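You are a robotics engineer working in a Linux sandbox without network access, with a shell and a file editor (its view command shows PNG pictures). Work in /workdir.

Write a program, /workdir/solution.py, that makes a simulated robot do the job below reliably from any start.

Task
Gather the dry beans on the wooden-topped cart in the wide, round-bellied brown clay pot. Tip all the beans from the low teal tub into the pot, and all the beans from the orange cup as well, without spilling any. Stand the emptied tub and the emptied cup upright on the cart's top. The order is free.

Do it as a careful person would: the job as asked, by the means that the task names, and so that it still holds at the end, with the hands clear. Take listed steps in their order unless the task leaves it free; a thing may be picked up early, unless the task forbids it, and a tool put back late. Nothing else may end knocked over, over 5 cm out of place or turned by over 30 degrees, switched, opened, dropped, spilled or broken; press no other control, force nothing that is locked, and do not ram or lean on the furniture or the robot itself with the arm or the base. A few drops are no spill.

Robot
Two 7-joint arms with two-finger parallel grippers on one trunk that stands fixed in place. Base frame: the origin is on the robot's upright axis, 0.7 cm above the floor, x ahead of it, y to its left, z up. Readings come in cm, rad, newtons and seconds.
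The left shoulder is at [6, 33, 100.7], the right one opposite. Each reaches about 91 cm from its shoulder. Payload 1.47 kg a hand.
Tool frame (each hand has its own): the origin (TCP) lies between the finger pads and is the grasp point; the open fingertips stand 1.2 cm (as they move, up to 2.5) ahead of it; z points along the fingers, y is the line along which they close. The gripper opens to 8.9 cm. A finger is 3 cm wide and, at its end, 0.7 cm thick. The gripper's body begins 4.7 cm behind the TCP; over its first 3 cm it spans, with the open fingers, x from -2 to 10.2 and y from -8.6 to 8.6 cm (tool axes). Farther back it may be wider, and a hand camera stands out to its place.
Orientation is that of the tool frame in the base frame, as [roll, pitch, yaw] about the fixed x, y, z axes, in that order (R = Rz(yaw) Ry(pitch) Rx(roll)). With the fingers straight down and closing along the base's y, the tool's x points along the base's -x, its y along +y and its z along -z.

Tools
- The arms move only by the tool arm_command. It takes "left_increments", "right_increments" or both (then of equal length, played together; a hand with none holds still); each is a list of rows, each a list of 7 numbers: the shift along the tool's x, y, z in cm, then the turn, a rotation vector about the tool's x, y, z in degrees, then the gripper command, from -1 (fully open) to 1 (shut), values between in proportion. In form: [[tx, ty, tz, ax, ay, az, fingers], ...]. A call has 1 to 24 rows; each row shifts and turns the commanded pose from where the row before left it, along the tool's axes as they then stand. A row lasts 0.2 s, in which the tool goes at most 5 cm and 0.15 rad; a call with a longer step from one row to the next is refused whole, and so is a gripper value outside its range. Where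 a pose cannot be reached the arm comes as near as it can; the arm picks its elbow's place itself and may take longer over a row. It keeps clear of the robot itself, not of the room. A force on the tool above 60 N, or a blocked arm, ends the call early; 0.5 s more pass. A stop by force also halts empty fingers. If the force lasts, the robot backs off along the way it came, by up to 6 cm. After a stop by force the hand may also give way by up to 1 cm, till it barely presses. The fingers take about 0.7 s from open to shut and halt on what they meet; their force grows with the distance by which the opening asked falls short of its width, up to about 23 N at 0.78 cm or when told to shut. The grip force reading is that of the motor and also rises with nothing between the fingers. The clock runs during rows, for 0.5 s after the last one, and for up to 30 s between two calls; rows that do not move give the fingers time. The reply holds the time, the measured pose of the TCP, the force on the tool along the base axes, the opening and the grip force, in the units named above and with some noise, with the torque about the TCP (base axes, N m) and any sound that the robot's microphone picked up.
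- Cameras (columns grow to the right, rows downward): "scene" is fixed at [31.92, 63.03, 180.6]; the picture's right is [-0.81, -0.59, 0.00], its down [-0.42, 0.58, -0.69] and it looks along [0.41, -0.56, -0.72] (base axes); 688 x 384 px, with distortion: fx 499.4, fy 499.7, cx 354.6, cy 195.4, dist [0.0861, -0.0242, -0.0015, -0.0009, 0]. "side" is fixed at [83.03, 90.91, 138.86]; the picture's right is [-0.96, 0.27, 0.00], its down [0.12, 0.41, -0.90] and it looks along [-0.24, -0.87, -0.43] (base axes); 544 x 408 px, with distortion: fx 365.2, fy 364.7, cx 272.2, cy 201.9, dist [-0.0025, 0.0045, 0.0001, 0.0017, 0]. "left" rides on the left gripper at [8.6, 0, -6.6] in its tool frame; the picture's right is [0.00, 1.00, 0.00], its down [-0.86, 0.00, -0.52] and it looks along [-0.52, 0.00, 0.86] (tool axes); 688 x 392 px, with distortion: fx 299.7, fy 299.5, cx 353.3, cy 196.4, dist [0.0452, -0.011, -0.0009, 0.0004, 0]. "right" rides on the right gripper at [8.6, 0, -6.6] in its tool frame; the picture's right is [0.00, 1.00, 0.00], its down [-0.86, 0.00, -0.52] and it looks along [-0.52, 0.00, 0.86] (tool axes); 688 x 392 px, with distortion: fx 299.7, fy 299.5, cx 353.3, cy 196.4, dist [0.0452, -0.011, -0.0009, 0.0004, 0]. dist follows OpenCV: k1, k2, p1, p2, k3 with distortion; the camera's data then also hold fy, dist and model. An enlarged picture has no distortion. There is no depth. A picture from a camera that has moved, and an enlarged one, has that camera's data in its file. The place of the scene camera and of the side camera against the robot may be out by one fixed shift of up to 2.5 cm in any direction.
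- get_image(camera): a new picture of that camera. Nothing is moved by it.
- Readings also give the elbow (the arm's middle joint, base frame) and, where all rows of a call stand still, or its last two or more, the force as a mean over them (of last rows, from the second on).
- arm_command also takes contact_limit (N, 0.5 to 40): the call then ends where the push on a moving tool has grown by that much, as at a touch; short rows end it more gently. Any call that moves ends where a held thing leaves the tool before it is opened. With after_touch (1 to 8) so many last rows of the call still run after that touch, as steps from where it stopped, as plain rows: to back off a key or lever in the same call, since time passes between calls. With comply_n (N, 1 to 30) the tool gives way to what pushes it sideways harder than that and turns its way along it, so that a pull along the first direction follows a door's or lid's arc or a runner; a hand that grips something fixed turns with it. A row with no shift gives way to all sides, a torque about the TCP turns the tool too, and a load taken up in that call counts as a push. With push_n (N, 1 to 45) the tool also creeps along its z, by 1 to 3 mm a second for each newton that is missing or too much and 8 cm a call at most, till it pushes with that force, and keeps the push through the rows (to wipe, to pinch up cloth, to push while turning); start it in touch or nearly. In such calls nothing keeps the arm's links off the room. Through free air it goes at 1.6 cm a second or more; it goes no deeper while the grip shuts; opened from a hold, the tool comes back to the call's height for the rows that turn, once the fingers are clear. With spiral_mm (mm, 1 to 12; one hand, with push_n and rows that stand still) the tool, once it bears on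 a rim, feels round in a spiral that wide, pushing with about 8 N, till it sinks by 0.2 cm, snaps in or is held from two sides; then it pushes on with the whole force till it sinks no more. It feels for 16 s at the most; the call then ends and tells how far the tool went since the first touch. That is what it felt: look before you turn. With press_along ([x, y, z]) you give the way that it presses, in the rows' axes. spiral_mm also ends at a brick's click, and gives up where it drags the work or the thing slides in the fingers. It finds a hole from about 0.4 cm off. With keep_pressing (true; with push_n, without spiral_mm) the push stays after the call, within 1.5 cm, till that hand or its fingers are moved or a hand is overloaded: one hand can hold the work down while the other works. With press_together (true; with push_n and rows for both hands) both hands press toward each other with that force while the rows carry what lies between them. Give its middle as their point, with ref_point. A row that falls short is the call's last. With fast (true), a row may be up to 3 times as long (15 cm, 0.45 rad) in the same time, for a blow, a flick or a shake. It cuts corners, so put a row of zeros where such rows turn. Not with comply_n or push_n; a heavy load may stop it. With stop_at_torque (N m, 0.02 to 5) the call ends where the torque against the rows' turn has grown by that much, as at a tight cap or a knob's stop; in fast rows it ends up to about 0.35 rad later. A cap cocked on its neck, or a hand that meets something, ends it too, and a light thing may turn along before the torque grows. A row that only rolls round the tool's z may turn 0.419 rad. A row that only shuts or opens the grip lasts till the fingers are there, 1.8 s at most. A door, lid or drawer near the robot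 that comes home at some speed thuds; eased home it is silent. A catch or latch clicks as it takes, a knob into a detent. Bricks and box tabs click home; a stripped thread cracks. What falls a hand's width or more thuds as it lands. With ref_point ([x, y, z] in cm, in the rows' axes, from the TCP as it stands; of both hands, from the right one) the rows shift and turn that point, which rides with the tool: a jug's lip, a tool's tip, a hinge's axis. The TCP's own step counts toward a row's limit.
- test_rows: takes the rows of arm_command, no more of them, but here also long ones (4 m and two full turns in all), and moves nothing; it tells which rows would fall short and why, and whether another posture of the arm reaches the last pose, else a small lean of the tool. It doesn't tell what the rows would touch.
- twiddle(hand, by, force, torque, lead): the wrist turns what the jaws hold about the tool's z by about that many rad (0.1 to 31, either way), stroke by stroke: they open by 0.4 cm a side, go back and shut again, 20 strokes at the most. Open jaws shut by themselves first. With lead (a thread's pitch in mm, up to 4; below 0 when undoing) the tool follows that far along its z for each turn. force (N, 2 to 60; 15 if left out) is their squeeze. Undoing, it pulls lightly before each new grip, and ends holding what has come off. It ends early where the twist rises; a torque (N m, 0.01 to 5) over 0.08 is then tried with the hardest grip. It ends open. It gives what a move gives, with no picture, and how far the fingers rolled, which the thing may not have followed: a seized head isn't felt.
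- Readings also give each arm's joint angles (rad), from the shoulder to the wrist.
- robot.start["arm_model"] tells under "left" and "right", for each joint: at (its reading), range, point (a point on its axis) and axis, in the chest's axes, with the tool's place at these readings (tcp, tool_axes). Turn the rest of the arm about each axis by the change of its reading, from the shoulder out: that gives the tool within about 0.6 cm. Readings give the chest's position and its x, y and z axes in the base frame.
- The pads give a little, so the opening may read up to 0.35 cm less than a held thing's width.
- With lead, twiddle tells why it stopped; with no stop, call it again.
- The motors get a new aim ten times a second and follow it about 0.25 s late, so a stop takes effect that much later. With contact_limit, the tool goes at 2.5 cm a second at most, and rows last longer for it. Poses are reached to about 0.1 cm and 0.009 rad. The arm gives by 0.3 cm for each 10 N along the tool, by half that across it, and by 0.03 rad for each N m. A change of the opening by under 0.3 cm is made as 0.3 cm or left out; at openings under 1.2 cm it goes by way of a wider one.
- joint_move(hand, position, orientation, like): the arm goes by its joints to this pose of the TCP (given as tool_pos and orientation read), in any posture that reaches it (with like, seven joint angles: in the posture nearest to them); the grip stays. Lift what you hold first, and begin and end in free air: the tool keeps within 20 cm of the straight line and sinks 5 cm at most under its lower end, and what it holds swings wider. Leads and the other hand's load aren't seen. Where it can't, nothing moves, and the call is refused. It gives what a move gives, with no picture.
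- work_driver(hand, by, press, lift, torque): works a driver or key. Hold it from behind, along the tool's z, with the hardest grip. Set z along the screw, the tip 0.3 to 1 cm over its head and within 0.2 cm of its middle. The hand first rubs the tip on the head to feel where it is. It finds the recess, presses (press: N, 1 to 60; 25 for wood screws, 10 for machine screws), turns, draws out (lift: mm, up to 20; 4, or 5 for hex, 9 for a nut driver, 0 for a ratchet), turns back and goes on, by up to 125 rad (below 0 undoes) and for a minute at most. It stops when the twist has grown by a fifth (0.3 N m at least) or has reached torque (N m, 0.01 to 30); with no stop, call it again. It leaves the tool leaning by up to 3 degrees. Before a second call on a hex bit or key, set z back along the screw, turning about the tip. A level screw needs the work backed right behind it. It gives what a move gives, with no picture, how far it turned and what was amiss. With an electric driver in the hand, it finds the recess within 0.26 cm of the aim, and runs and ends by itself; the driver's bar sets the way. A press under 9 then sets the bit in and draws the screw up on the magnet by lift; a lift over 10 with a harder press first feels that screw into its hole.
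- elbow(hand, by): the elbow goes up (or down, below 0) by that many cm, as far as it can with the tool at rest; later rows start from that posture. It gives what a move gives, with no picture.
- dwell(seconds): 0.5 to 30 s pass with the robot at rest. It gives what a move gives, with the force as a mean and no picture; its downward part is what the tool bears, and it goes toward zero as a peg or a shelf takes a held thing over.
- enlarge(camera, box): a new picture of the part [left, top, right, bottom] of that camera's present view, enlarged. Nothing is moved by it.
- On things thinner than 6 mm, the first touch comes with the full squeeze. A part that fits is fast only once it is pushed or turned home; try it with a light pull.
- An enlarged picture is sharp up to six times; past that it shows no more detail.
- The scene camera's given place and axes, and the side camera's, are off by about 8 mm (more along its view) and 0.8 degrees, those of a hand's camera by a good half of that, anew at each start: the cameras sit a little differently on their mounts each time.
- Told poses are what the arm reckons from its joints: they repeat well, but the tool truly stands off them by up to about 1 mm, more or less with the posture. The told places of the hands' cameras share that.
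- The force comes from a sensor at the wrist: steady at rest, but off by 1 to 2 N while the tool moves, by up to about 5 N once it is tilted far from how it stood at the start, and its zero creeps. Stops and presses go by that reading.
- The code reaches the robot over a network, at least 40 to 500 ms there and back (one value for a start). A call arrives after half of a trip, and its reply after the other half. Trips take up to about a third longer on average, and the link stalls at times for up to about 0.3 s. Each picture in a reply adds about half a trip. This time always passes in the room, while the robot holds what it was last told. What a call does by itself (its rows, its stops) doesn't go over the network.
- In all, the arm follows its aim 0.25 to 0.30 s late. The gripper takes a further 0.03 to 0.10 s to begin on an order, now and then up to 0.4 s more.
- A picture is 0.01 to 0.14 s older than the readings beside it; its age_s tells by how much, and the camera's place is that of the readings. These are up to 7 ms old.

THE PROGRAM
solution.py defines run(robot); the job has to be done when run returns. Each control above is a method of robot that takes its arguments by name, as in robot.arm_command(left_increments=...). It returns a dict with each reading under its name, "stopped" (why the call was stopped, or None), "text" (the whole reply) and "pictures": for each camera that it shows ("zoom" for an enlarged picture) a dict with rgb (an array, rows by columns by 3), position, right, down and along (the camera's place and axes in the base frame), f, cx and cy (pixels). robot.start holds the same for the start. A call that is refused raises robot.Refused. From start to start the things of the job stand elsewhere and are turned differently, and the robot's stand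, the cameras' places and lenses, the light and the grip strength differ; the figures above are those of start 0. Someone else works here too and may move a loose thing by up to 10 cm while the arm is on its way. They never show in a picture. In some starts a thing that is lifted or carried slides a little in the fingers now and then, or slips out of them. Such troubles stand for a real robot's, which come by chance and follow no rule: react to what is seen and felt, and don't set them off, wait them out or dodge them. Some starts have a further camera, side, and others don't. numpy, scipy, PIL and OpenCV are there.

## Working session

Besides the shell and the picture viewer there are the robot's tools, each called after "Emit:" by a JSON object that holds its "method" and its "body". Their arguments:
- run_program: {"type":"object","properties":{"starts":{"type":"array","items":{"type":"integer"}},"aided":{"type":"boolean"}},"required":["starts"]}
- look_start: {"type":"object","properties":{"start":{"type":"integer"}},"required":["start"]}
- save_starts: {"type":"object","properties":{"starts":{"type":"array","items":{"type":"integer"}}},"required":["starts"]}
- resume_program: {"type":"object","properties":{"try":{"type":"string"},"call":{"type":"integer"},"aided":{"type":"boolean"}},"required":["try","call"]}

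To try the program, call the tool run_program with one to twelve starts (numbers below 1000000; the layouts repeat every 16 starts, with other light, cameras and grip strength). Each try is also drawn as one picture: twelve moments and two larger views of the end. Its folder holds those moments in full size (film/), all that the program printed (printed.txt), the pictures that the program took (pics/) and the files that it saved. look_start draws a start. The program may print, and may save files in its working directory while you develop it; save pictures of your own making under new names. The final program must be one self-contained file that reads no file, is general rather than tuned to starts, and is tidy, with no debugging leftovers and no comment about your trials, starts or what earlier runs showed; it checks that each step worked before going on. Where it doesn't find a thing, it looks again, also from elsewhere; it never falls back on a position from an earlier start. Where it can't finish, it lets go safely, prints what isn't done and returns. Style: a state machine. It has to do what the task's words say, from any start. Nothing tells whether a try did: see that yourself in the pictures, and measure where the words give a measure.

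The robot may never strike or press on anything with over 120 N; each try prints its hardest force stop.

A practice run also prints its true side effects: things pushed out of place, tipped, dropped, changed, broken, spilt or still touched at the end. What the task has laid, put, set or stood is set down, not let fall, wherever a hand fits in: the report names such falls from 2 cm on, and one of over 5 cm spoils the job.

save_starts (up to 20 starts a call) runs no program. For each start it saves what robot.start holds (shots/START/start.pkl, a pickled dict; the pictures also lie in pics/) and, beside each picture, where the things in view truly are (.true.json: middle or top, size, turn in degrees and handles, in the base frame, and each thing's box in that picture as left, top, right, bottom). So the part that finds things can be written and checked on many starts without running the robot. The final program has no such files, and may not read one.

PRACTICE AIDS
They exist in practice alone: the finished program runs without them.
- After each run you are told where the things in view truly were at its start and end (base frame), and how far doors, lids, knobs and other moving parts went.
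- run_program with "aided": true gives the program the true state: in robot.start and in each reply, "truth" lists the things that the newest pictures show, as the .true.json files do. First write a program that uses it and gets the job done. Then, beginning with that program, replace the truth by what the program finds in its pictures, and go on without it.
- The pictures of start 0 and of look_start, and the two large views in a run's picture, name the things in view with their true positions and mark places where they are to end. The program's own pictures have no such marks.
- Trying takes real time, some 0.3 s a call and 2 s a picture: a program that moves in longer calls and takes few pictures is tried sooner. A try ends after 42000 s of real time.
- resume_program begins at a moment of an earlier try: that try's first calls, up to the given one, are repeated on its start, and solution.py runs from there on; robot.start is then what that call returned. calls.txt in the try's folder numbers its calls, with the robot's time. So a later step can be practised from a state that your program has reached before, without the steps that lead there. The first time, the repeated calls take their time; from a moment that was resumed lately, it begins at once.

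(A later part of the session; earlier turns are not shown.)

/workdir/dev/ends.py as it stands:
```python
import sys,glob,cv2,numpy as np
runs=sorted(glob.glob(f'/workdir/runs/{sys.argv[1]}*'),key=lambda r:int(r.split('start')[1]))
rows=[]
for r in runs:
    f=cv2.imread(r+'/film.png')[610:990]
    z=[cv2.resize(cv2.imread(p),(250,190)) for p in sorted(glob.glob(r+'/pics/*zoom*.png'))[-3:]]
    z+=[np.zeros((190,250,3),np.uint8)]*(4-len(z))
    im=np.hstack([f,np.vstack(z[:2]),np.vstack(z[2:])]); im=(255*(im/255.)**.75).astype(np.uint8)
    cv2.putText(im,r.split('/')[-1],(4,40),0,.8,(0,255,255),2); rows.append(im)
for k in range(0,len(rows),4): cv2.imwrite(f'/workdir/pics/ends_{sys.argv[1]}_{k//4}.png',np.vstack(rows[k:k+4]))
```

View /workdir/pics/ends_035_0.png

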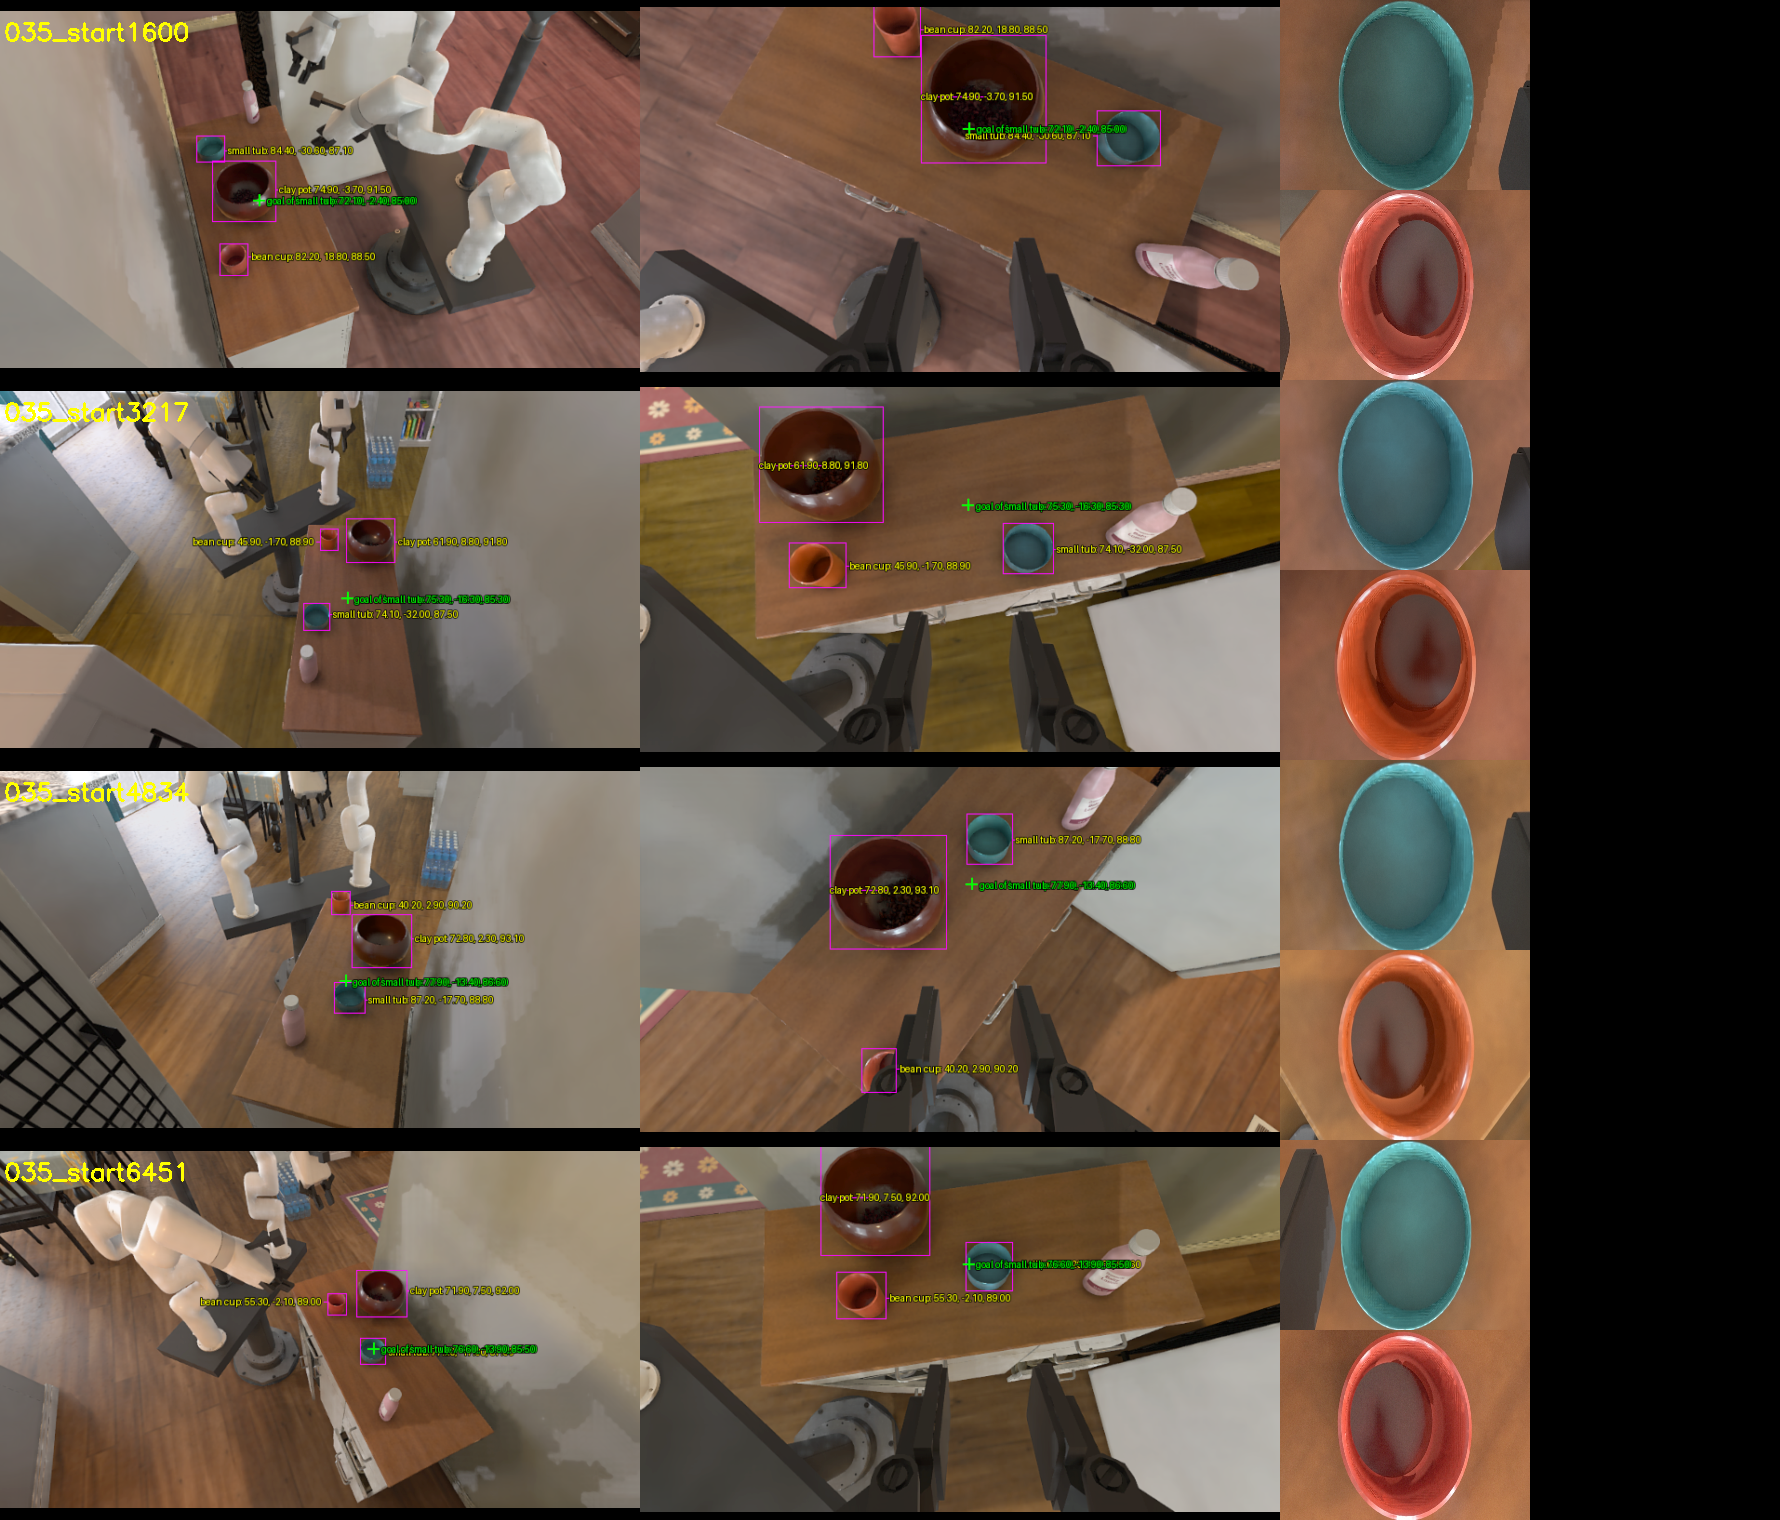

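View /workdir/pics/ends_035_1.png

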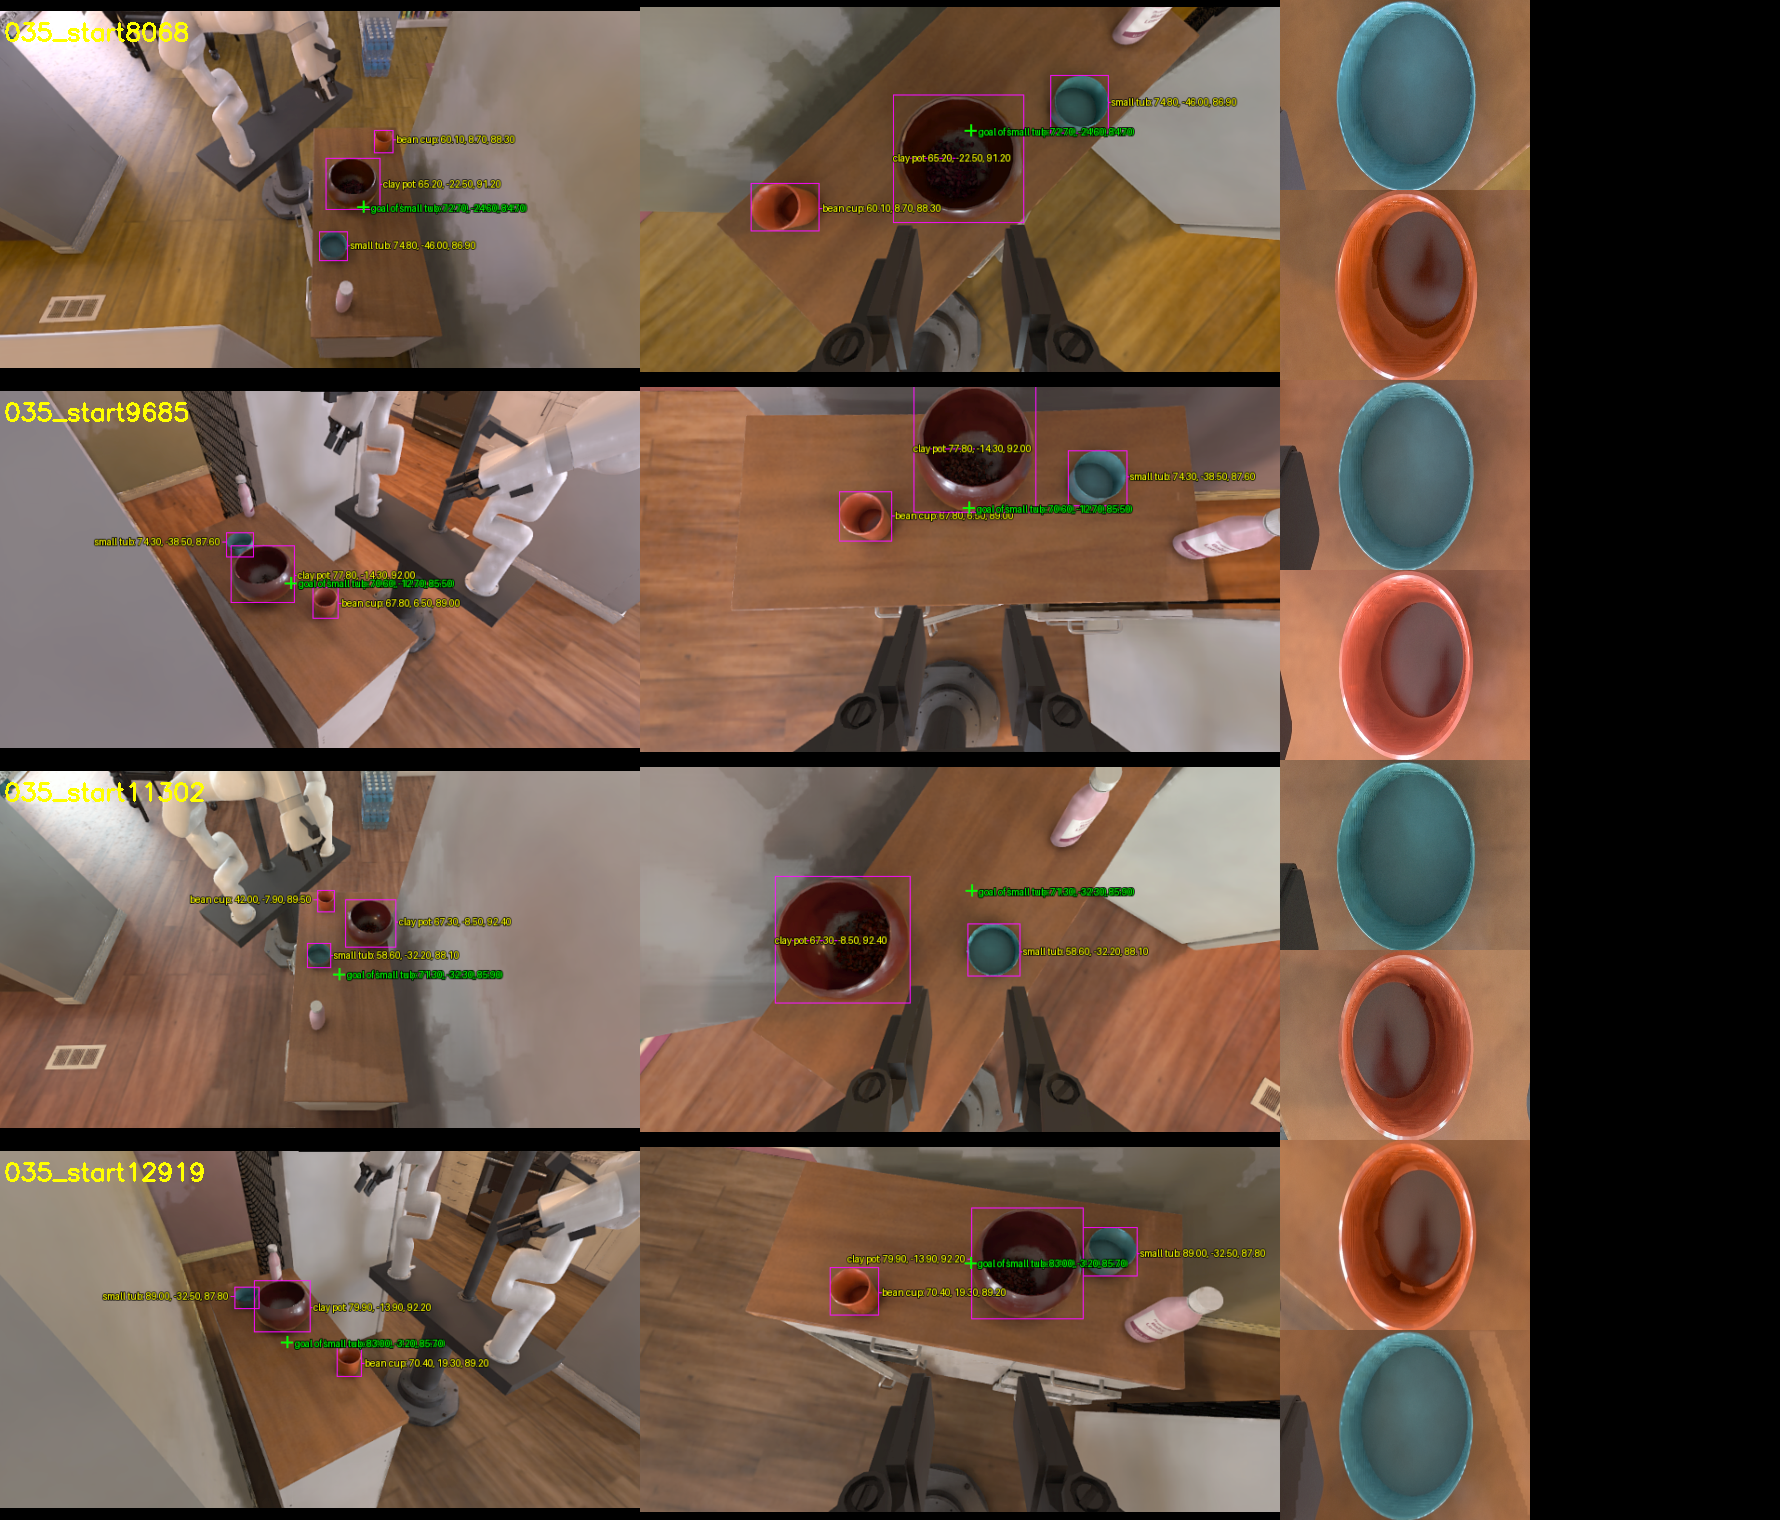

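View /workdir/pics/ends_035_2.png

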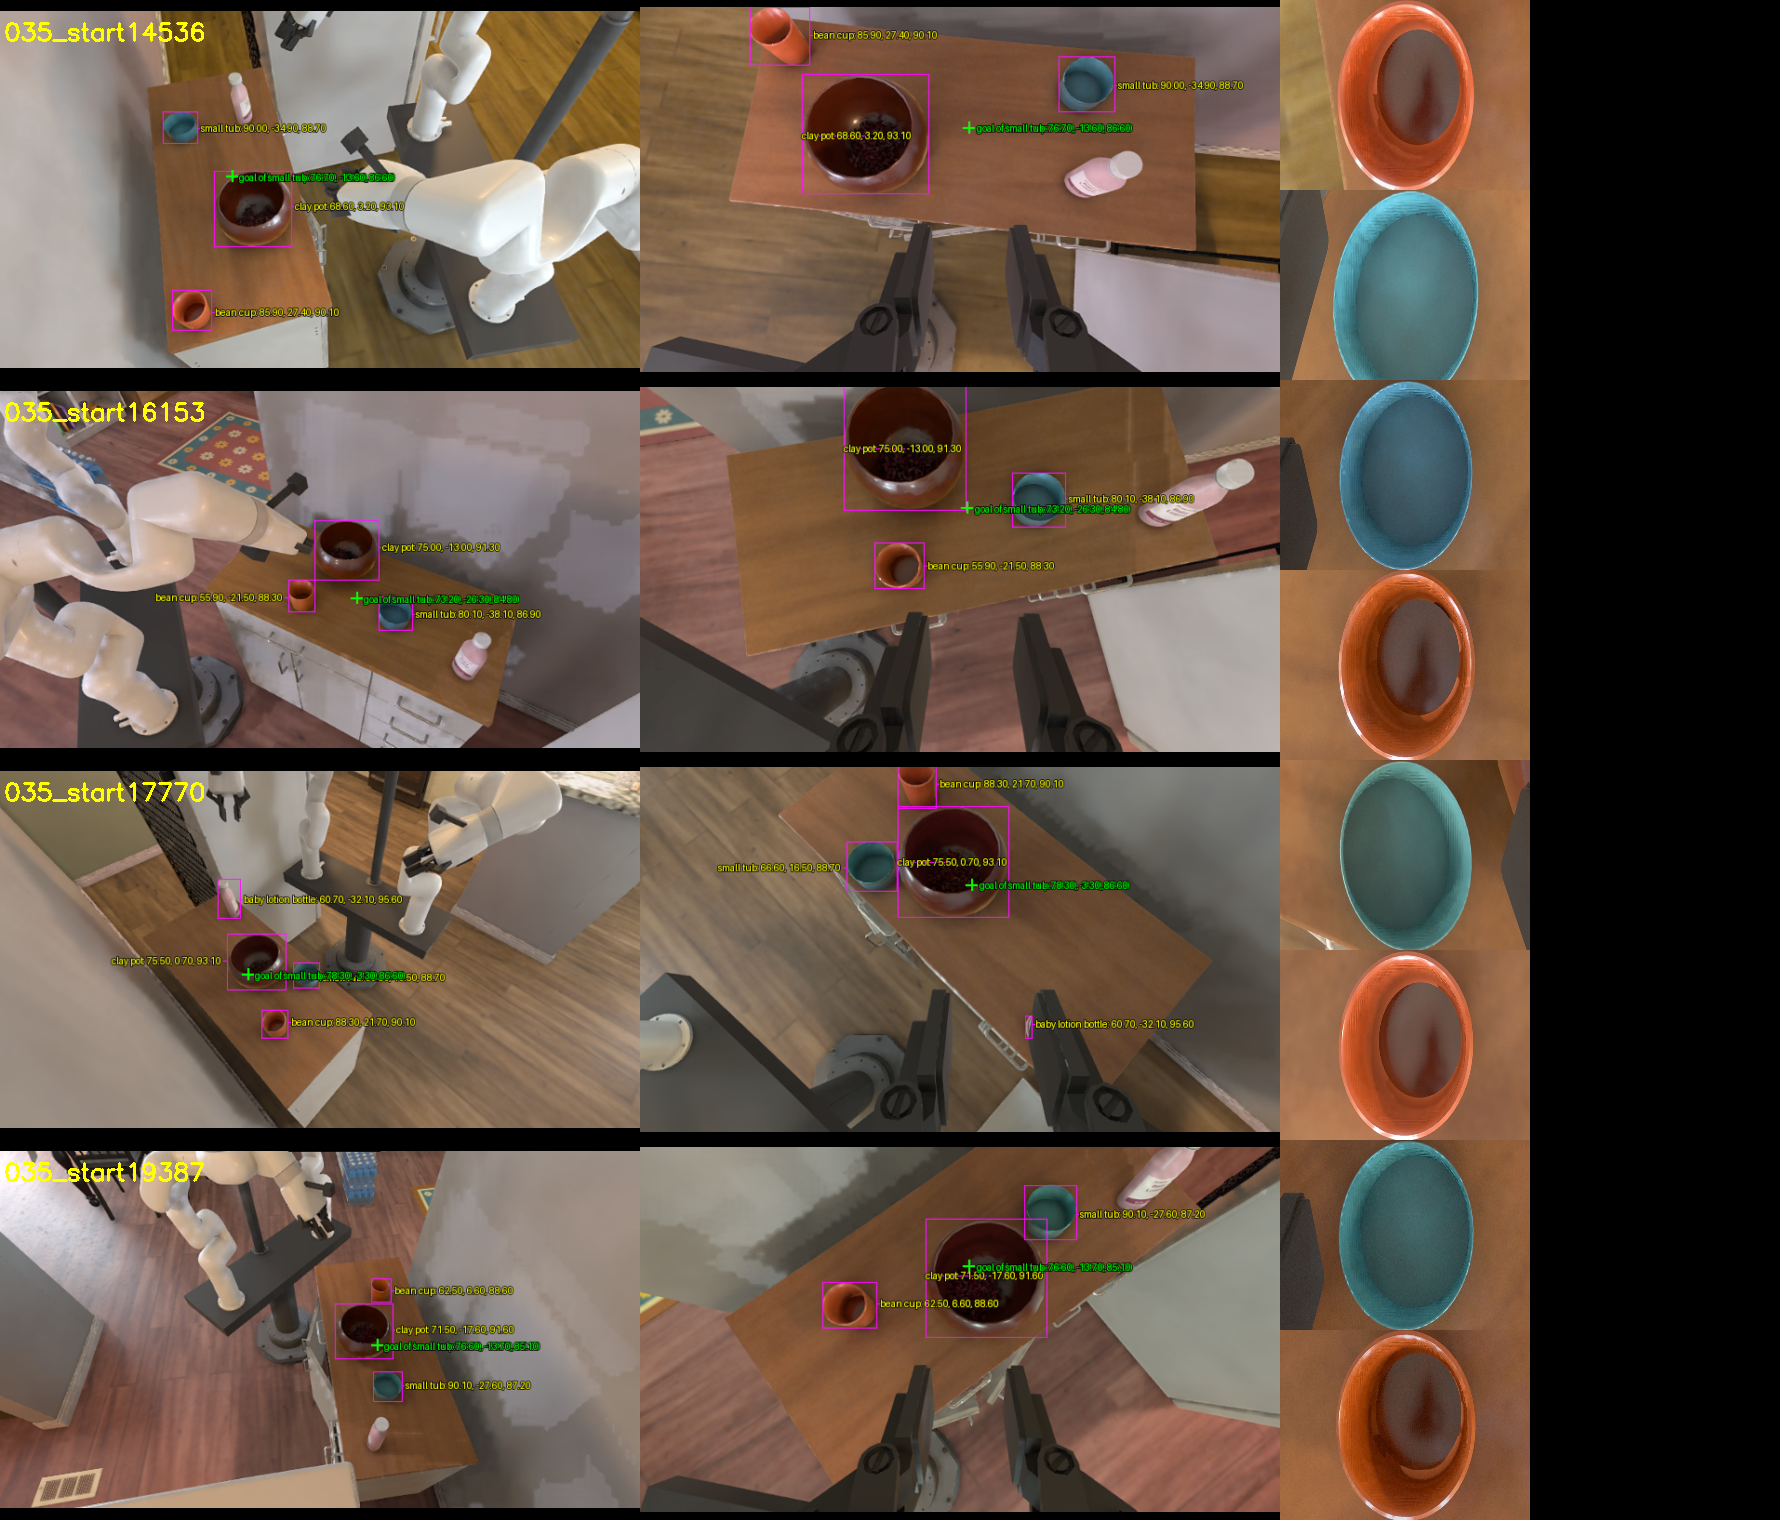

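Emit:
{"method": "run_program", "body": {"starts": [320012,336013,352014,368015,384005,400008,416010,432013,448007,464012,480002,496015]}}

```text
start 320012: the program ran to its end; ended at 393 s after 211 calls; force stops 0; side effects: none; picture: runs/036_start320012/film.png
truly, at the start (base frame, cm): bean cup middle [56.0, 7.2, 89.0], turned 169.0 degrees; clay pot middle [75.1, 14.2, 91.9], turned -16.0 degrees; white cart top top [72.0, -3.6, 85.4], turned -94.0 degrees; small tub middle [65.1, -31.2, 87.6], turned 173.0 degrees
truly, at the end (base frame, cm): bean cup middle [58.0, 7.1, 89.0], turned 166.0 degrees; clay pot middle [75.1, 14.2, 91.9], turned -16.0 degrees; white cart top top [72.0, -3.6, 85.4], turned -94.0 degrees; small tub middle [63.3, -29.1, 87.6], turned 175.0 degrees
truly, parts that move: white cart side top drawer slides from 0 (shut) to 265 (open) mm: 0 at the start, 0 to 0 on the way, 0 at the end; white cart drawer slides from 0 (shut) to 265 (open) mm: 0 at the start, 0 to 0 on the way, 0 at the end; white cart side third drawer slides from 0 (shut) to 265 (open) mm: 0 at the start, 0 to 0 on the way, 0 at the end
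Done: tub and cup are tipped out and stand empty.

start 336013: the program ran to its end; ended at 171 s after 134 calls; force stops 0; side effects: none; picture: runs/036_start336013/film.png
truly, at the start (base frame, cm): bean cup middle [61.5, -50.6, 88.3], turned 92.0 degrees; clay pot middle [36.1, -56.5, 91.3], turned -109.0 degrees; white cart top top [46.4, -63.6, 84.8], turned -84.0 degrees; small tub middle [44.3, -81.1, 86.9], turned -57.0 degrees
truly, at the end (base frame, cm): bean cup middle [59.6, -50.7, 88.3], turned 88.0 degrees; clay pot middle [36.1, -56.5, 91.3], turned -109.0 degrees; white cart top top [46.4, -63.6, 84.8], turned -84.0 degrees; small tub middle [36.4, -76.1, 86.9], turned -60.0 degrees
truly, parts that move: white cart side top drawer slides from 0 (shut) to 265 (open) mm: 0 at the start, 0 to 0 on the way, 0 at the end; white cart drawer slides from 0 (shut) to 265 (open) mm: 0 at the start, 0 to 0 on the way, 0 at the end; white cart side third drawer slides from 0 (shut) to 265 (open) mm: 0 at the start, 0 to 0 on the way, 0 at the end
Done: tub and cup are tipped out and stand empty.

start 352014: the program ran to its end; ended at 180 s after 137 calls; force stops 0; side effects: none; picture: runs/036_start352014/film.png
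truly, at the start (base frame, cm): bean cup middle [35.0, -6.8, 88.2], turned 105.0 degrees; clay pot middle [58.0, -2.5, 91.2], turned -126.0 degrees; white cart top top [71.0, -22.5, 84.7], turned -46.0 degrees; small tub middle [68.5, -28.4, 86.8], turned -2.0 degrees
truly, at the end (base frame, cm): bean cup middle [55.5, 14.3, 88.2], turned 106.0 degrees; clay pot middle [58.0, -2.5, 91.2], turned -126.0 degrees; white cart top top [71.0, -22.5, 84.7], turned -46.0 degrees; small tub middle [68.5, -28.2, 86.8], turned -1.0 degrees
truly, parts that move: white cart drawer slides from 0 (shut) to 265 (open) mm: 0 at the start, 0 to 0 on the way, 0 at the end; white cart side top drawer slides from 0 (shut) to 265 (open) mm: 0 at the start, 0 to 0 on the way, 0 at the end
Done: tub and cup are tipped out and stand empty.

start 368015: the program ran to its end; ended at 191 s after 142 calls; force stops 0; side effects: none; picture: runs/036_start368015/film.png
truly, at the start (base frame, cm): bean cup middle [80.8, 32.5, 88.9], turned -120.0 degrees; clay pot middle [69.5, -6.2, 91.9], turned 133.0 degrees; white cart top top [71.6, -9.4, 85.4], turned -90.0 degrees; small tub middle [80.4, -37.5, 87.5], turned -86.0 degrees
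truly, at the end (base frame, cm): bean cup middle [59.2, -21.0, 88.9], turned 141.0 degrees; clay pot middle [69.5, -6.2, 91.9], turned 133.0 degrees; white cart top top [71.6, -9.4, 85.4], turned -90.0 degrees; small tub middle [80.4, -37.4, 87.5], turned -85.0 degrees
truly, parts that move: white cart side top drawer slides from 0 (shut) to 265 (open) mm: 29.1 at the start, 29.1 to 29.1 on the way, 29.1 at the end; white cart side third drawer slides from 0 (shut) to 265 (open) mm: 0 at the start, 0 to 0 on the way, 0 at the end; white cart drawer slides from 0 (shut) to 265 (open) mm: 0 at the start, 0 to 0 on the way, 0 at the end
Done: tub and cup are tipped out and stand empty.

start 384005: the program ran to its end; ended at 312 s after 180 calls; force stops 0; side effects: none; picture: runs/036_start384005/film.png
truly, at the start (base frame, cm): bean cup middle [84.1, 16.7, 89.0], turned -93.0 degrees; clay pot middle [77.8, -14.3, 92.0], turned 99.0 degrees; white cart top top [70.6, -12.7, 85.5], turned -92.0 degrees; small tub middle [74.2, -38.6, 87.6], turned -8.0 degrees
truly, at the end (base frame, cm): bean cup middle [67.4, 6.2, 89.0], turned -83.0 degrees; clay pot middle [77.8, -14.3, 92.0], turned 99.0 degrees; white cart top top [70.6, -12.7, 85.5], turned -92.0 degrees; small tub middle [74.3, -38.7, 87.6], turned -11.0 degrees
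truly, parts that move: white cart side top drawer slides from 0 (shut) to 265 (open) mm: 48.2 at the start, 48.2 to 48.2 on the way, 48.2 at the end; white cart side third drawer slides from 0 (shut) to 265 (open) mm: 42.2 at the start, 42.2 to 42.2 on the way, 42.2 at the end; white cart drawer slides from 0 (shut) to 265 (open) mm: 0 at the start, 0 to 0 on the way, 0 at the end
Done: tub and cup are tipped out and stand empty.

start 400008: the program ran to its end; ended at 176 s after 134 calls; force stops 0; side effects: none; picture: runs/036_start400008/film.png
truly, at the start (base frame, cm): bean cup middle [87.8, 27.5, 90.1], turned -13.0 degrees; clay pot middle [68.6, 3.2, 93.1], turned -73.0 degrees; white cart top top [76.7, -13.6, 86.6], turned -84.0 degrees; small tub middle [92.1, -35.0, 88.7], turned 116.0 degrees
truly, at the end (base frame, cm): bean cup middle [85.7, 27.2, 90.1], turned -11.0 degrees; clay pot middle [68.6, 3.2, 93.1], turned -73.0 degrees; white cart top top [76.7, -13.6, 86.6], turned -84.0 degrees; small tub middle [63.6, -13.5, 88.7], turned 139.0 degrees
truly, parts that move: white cart drawer slides from 0 (shut) to 265 (open) mm: 0 at the start, 0 to 0 on the way, 0 at the end; white cart side top drawer slides from 0 (shut) to 265 (open) mm: 0 at the start, 0 to 0 on the way, 0 at the end; white cart side third drawer slides from 0 (shut) to 265 (open) mm: 0 at the start, 0 to 0 on the way, 0 at the end
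Done: tub and cup are tipped out and stand empty.

start 416010: the program ran to its end; ended at 189 s after 142 calls; force stops 0; side effects: none; picture: runs/036_start416010/film.png
truly, at the start (base frame, cm): bean cup middle [88.2, 21.8, 90.1], turned 94.0 degrees; clay pot middle [75.5, 0.7, 93.1], turned -87.0 degrees; small tub middle [76.2, -34.2, 88.7], turned 5.0 degrees
truly, at the end (base frame, cm): bean cup middle [88.3, 21.8, 90.1], turned 116.0 degrees; clay pot middle [75.5, 0.7, 93.1], turned -87.0 degrees; white cart top top [78.3, -3.3, 86.6], turned -96.0 degrees; small tub middle [76.4, -34.1, 88.7], turned 4.0 degrees; baby lotion bottle middle [60.7, -32.2, 95.6], turned -126.0 degrees
truly, parts that move: white cart drawer slides from 0 (shut) to 265 (open) mm: 0 at the start, 0 to 0 on the way, 0 at the end; white cart side top drawer slides from 0 (shut) to 265 (open) mm: 0 at the start, 0 to 0 on the way, 0 at the end; white cart side third drawer slides from 0 (shut) to 265 (open) mm: 0 at the start, 0 to 0 on the way, 0 at the end
Done: tub and cup are tipped out and stand empty.

start 432013: the program ran to its end; ended at 172 s after 128 calls; force stops 0; side effects: none; picture: runs/036_start432013/film.png
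truly, at the start (base frame, cm): bean cup middle [61.5, -50.6, 88.3], turned 92.0 degrees; clay pot middle [36.1, -56.5, 91.3], turned -109.0 degrees; white cart top top [46.4, -63.6, 84.8], turned -84.0 degrees; small tub middle [44.3, -81.1, 86.9], turned -57.0 degrees
truly, at the end (base frame, cm): bean cup middle [59.6, -52.6, 88.3], turned 90.0 degrees; clay pot middle [36.1, -56.5, 91.3], turned -109.0 degrees; white cart top top [46.4, -63.6, 84.8], turned -84.0 degrees; small tub middle [44.3, -81.2, 86.9], turned -58.0 degrees
truly, parts that move: white cart side top drawer slides from 0 (shut) to 265 (open) mm: 0 at the start, 0 to 0 on the way, 0 at the end; white cart drawer slides from 0 (shut) to 265 (open) mm: 0 at the start, 0 to 0 on the way, 0 at the end; white cart side third drawer slides from 0 (shut) to 265 (open) mm: 0 at the start, 0 to 0 on the way, 0 at the end
Done: tub and cup are tipped out and stand empty.

start 448007: the program ran to its end; ended at 180 s after 134 calls; force stops 0; side effects: none; picture: runs/036_start448007/film.png
truly, at the start (base frame, cm): bean cup middle [68.2, 19.1, 89.2], turned 10.0 degrees; clay pot middle [79.9, -13.9, 92.2], turned -97.0 degrees; white cart top top [83.0, -3.2, 85.7], turned -91.0 degrees; small tub middle [88.9, -32.5, 87.8], turned -179.0 degrees
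truly, at the end (base frame, cm): bean cup middle [70.2, 19.2, 89.2], turned 9.0 degrees; clay pot middle [79.9, -13.9, 92.2], turned -97.0 degrees; white cart top top [83.0, -3.2, 85.7], turned -91.0 degrees; small tub middle [88.9, -32.5, 87.8], turned 179.0 degrees
truly, parts that move: white cart drawer slides from 0 (shut) to 265 (open) mm: 0 at the start, 0 to 0 on the way, 0 at the end; white cart side top drawer slides from 0 (shut) to 265 (open) mm: 0 at the start, 0 to 0 on the way, 0 at the end; white cart side third drawer slides from 0 (shut) to 265 (open) mm: 25 at the start, 25 to 25 on the way, 25 at the end
Done: tub and cup are tipped out and stand empty.

start 464012: the program ran to its end; ended at 180 s after 138 calls; force stops 0; side effects: none; picture: runs/036_start464012/film.png
truly, at the start (base frame, cm): bean cup middle [56.0, 7.2, 89.0], turned 169.0 degrees; clay pot middle [75.1, 14.2, 91.9], turned -16.0 degrees; white cart top top [72.0, -3.6, 85.4], turned -94.0 degrees; small tub middle [65.1, -31.2, 87.6], turned 173.0 degrees
truly, at the end (base frame, cm): bean cup middle [58.0, 7.1, 89.0], turned 168.0 degrees; clay pot middle [75.1, 14.2, 91.9], turned -16.0 degrees; white cart top top [72.0, -3.6, 85.4], turned -94.0 degrees; small tub middle [65.2, -31.2, 87.6], turned 170.0 degrees
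truly, parts that move: white cart side top drawer slides from 0 (shut) to 265 (open) mm: 0 at the start, 0 to 0 on the way, 0 at the end; white cart drawer slides from 0 (shut) to 265 (open) mm: 0 at the start, 0 to 0 on the way, 0 at the end; white cart side third drawer slides from 0 (shut) to 265 (open) mm: 0 at the start, 0 to 0 on the way, 0 at the end
Done: tub and cup are tipped out and stand empty.

start 480002: the program ran to its end; ended at 187 s after 134 calls; force stops 0; side effects: none; picture: runs/036_start480002/film.png
truly, at the start (base frame, cm): bean cup middle [40.2, 2.7, 90.2], turned 121.0 degrees; clay pot middle [72.8, 2.3, 93.1], turned -16.0 degrees; white cart top top [77.9, -13.4, 86.6], turned -40.0 degrees; small tub middle [87.3, -17.8, 88.8], turned 75.0 degrees
truly, at the end (base frame, cm): bean cup middle [40.9, 2.1, 90.2], turned 120.0 degrees; clay pot middle [72.8, 2.3, 93.1], turned -16.0 degrees; white cart top top [77.9, -13.4, 86.6], turned -40.0 degrees; small tub middle [87.2, -18.1, 88.8], turned 72.0 degrees
truly, parts that move: white cart drawer slides from 0 (shut) to 265 (open) mm: 0 at the start, 0 to 0 on the way, 0 at the end; white cart side top drawer slides from 0 (shut) to 265 (open) mm: 0 at the start, 0 to 0 on the way, 0 at the end; white cart side third drawer slides from 0 (shut) to 265 (open) mm: 0 at the start, 0 to 0 on the way, 0 at the end
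Done: tub and cup are tipped out and stand empty.

start 496015: the program ran to its end; ended at 220 s after 138 calls; force stops 0; side effects: none; picture: runs/036_start496015/film.png
truly, at the start (base frame, cm): bean cup middle [80.8, 32.5, 88.9], turned -120.0 degrees; clay pot middle [69.5, -6.2, 91.9], turned 133.0 degrees; small tub middle [80.4, -37.5, 87.5], turned -86.0 degrees
truly, at the end (base frame, cm): bean cup middle [80.7, 30.3, 88.9], turned -118.0 degrees; clay pot middle [69.5, -6.2, 91.9], turned 133.0 degrees; white cart top top [71.6, -9.4, 85.4], turned -90.0 degrees; small tub middle [80.5, -37.4, 87.5], turned -86.0 degrees
truly, parts that move: white cart side top drawer slides from 0 (shut) to 265 (open) mm: 29.1 at the start, 29.1 to 29.1 on the way, 29.1 at the end; white cart side third drawer slides from 0 (shut) to 265 (open) mm: 0 at the start, 0 to 0 on the way, 0 at the end; white cart drawer slides from 0 (shut) to 265 (open) mm: 0 at the start, 0 to 0 on the way, 0 at the end
Done: tub and cup are tipped out and stand empty.
```

```bash
cd /workdir/dev; python3 ends.py 036; for r in ../runs/035* ../runs/036*; do echo "$(basename $r) tips $(grep -c dwell $r/calls.txt) zooms $(grep -c enlarge $r/calls.txt) single-looks $(awk '{print $4}' $r/calls.txt | uniq -c | awk '$1==1 && $2=="get_image"' | wc -l) side $(ls $r/pics | grep -c '000_side.png')"; done; python3 - <<'E'
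import glob,cv2,numpy as np
ps=sorted(glob.glob('/workdir/runs/036_start320012/pics/*zoom.png')); print(ps)
cv2.imwrite('/workdir/pics/z320012.png',np.hstack([(255*(cv2.imread(p)[:,120:570]/255.)**.75).astype(np.uint8) for p in ps]))
E
```

```text
035_start11302 tips 2 zooms 2 single-looks 8 side 1
035_start12919 tips 2 zooms 2 single-looks 8 side 1
035_start14536 tips 2 zooms 2 single-looks 8 side 1
035_start1600 tips 2 zooms 2 single-looks 8 side 1
035_start16153 tips 2 zooms 2 single-looks 8 side 1
035_start17770 tips 2 zooms 2 single-looks 8 side 1
035_start19387 tips 2 zooms 2 single-looks 8 side 1
035_start3217 tips 2 zooms 2 single-looks 8 side 1
035_start4834 tips 2 zooms 2 single-looks 8 side 1
035_start6451 tips 2 zooms 2 single-looks 8 side 1
035_start8068 tips 2 zooms 2 single-looks 8 side 1
035_start9685 tips 2 zooms 2 single-looks 12 side 1
036_start320012 tips 3 zooms 3 single-looks 12 side 1
036_start336013 tips 2 zooms 2 single-looks 8 side 1
036_start352014 tips 2 zooms 2 single-looks 8 side 1
036_start368015 tips 2 zooms 2 single-looks 8 side 1
036_start384005 tips 2 zooms 2 single-looks 12 side 1
036_start400008 tips 2 zooms 2 single-looks 8 side 1
036_start416010 tips 2 zooms 2 single-looks 8 side 1
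036_start432013 tips 2 zooms 2 single-looks 8 side 1
036_start448007 tips 2 zooms 2 single-looks 8 side 1
036_start464012 tips 2 zooms 2 single-looks 8 side 1
036_start480002 tips 2 zooms 2 single-looks 8 side 1
036_start496015 tips 2 zooms 2 single-looks 8 side 1
['/workdir/runs/036_start320012/pics/097_zoom.png', '/workdir/runs/036_start320012/pics/159_zoom.png', '/workdir/runs/036_start320012/pics/222_zoom.png']
```

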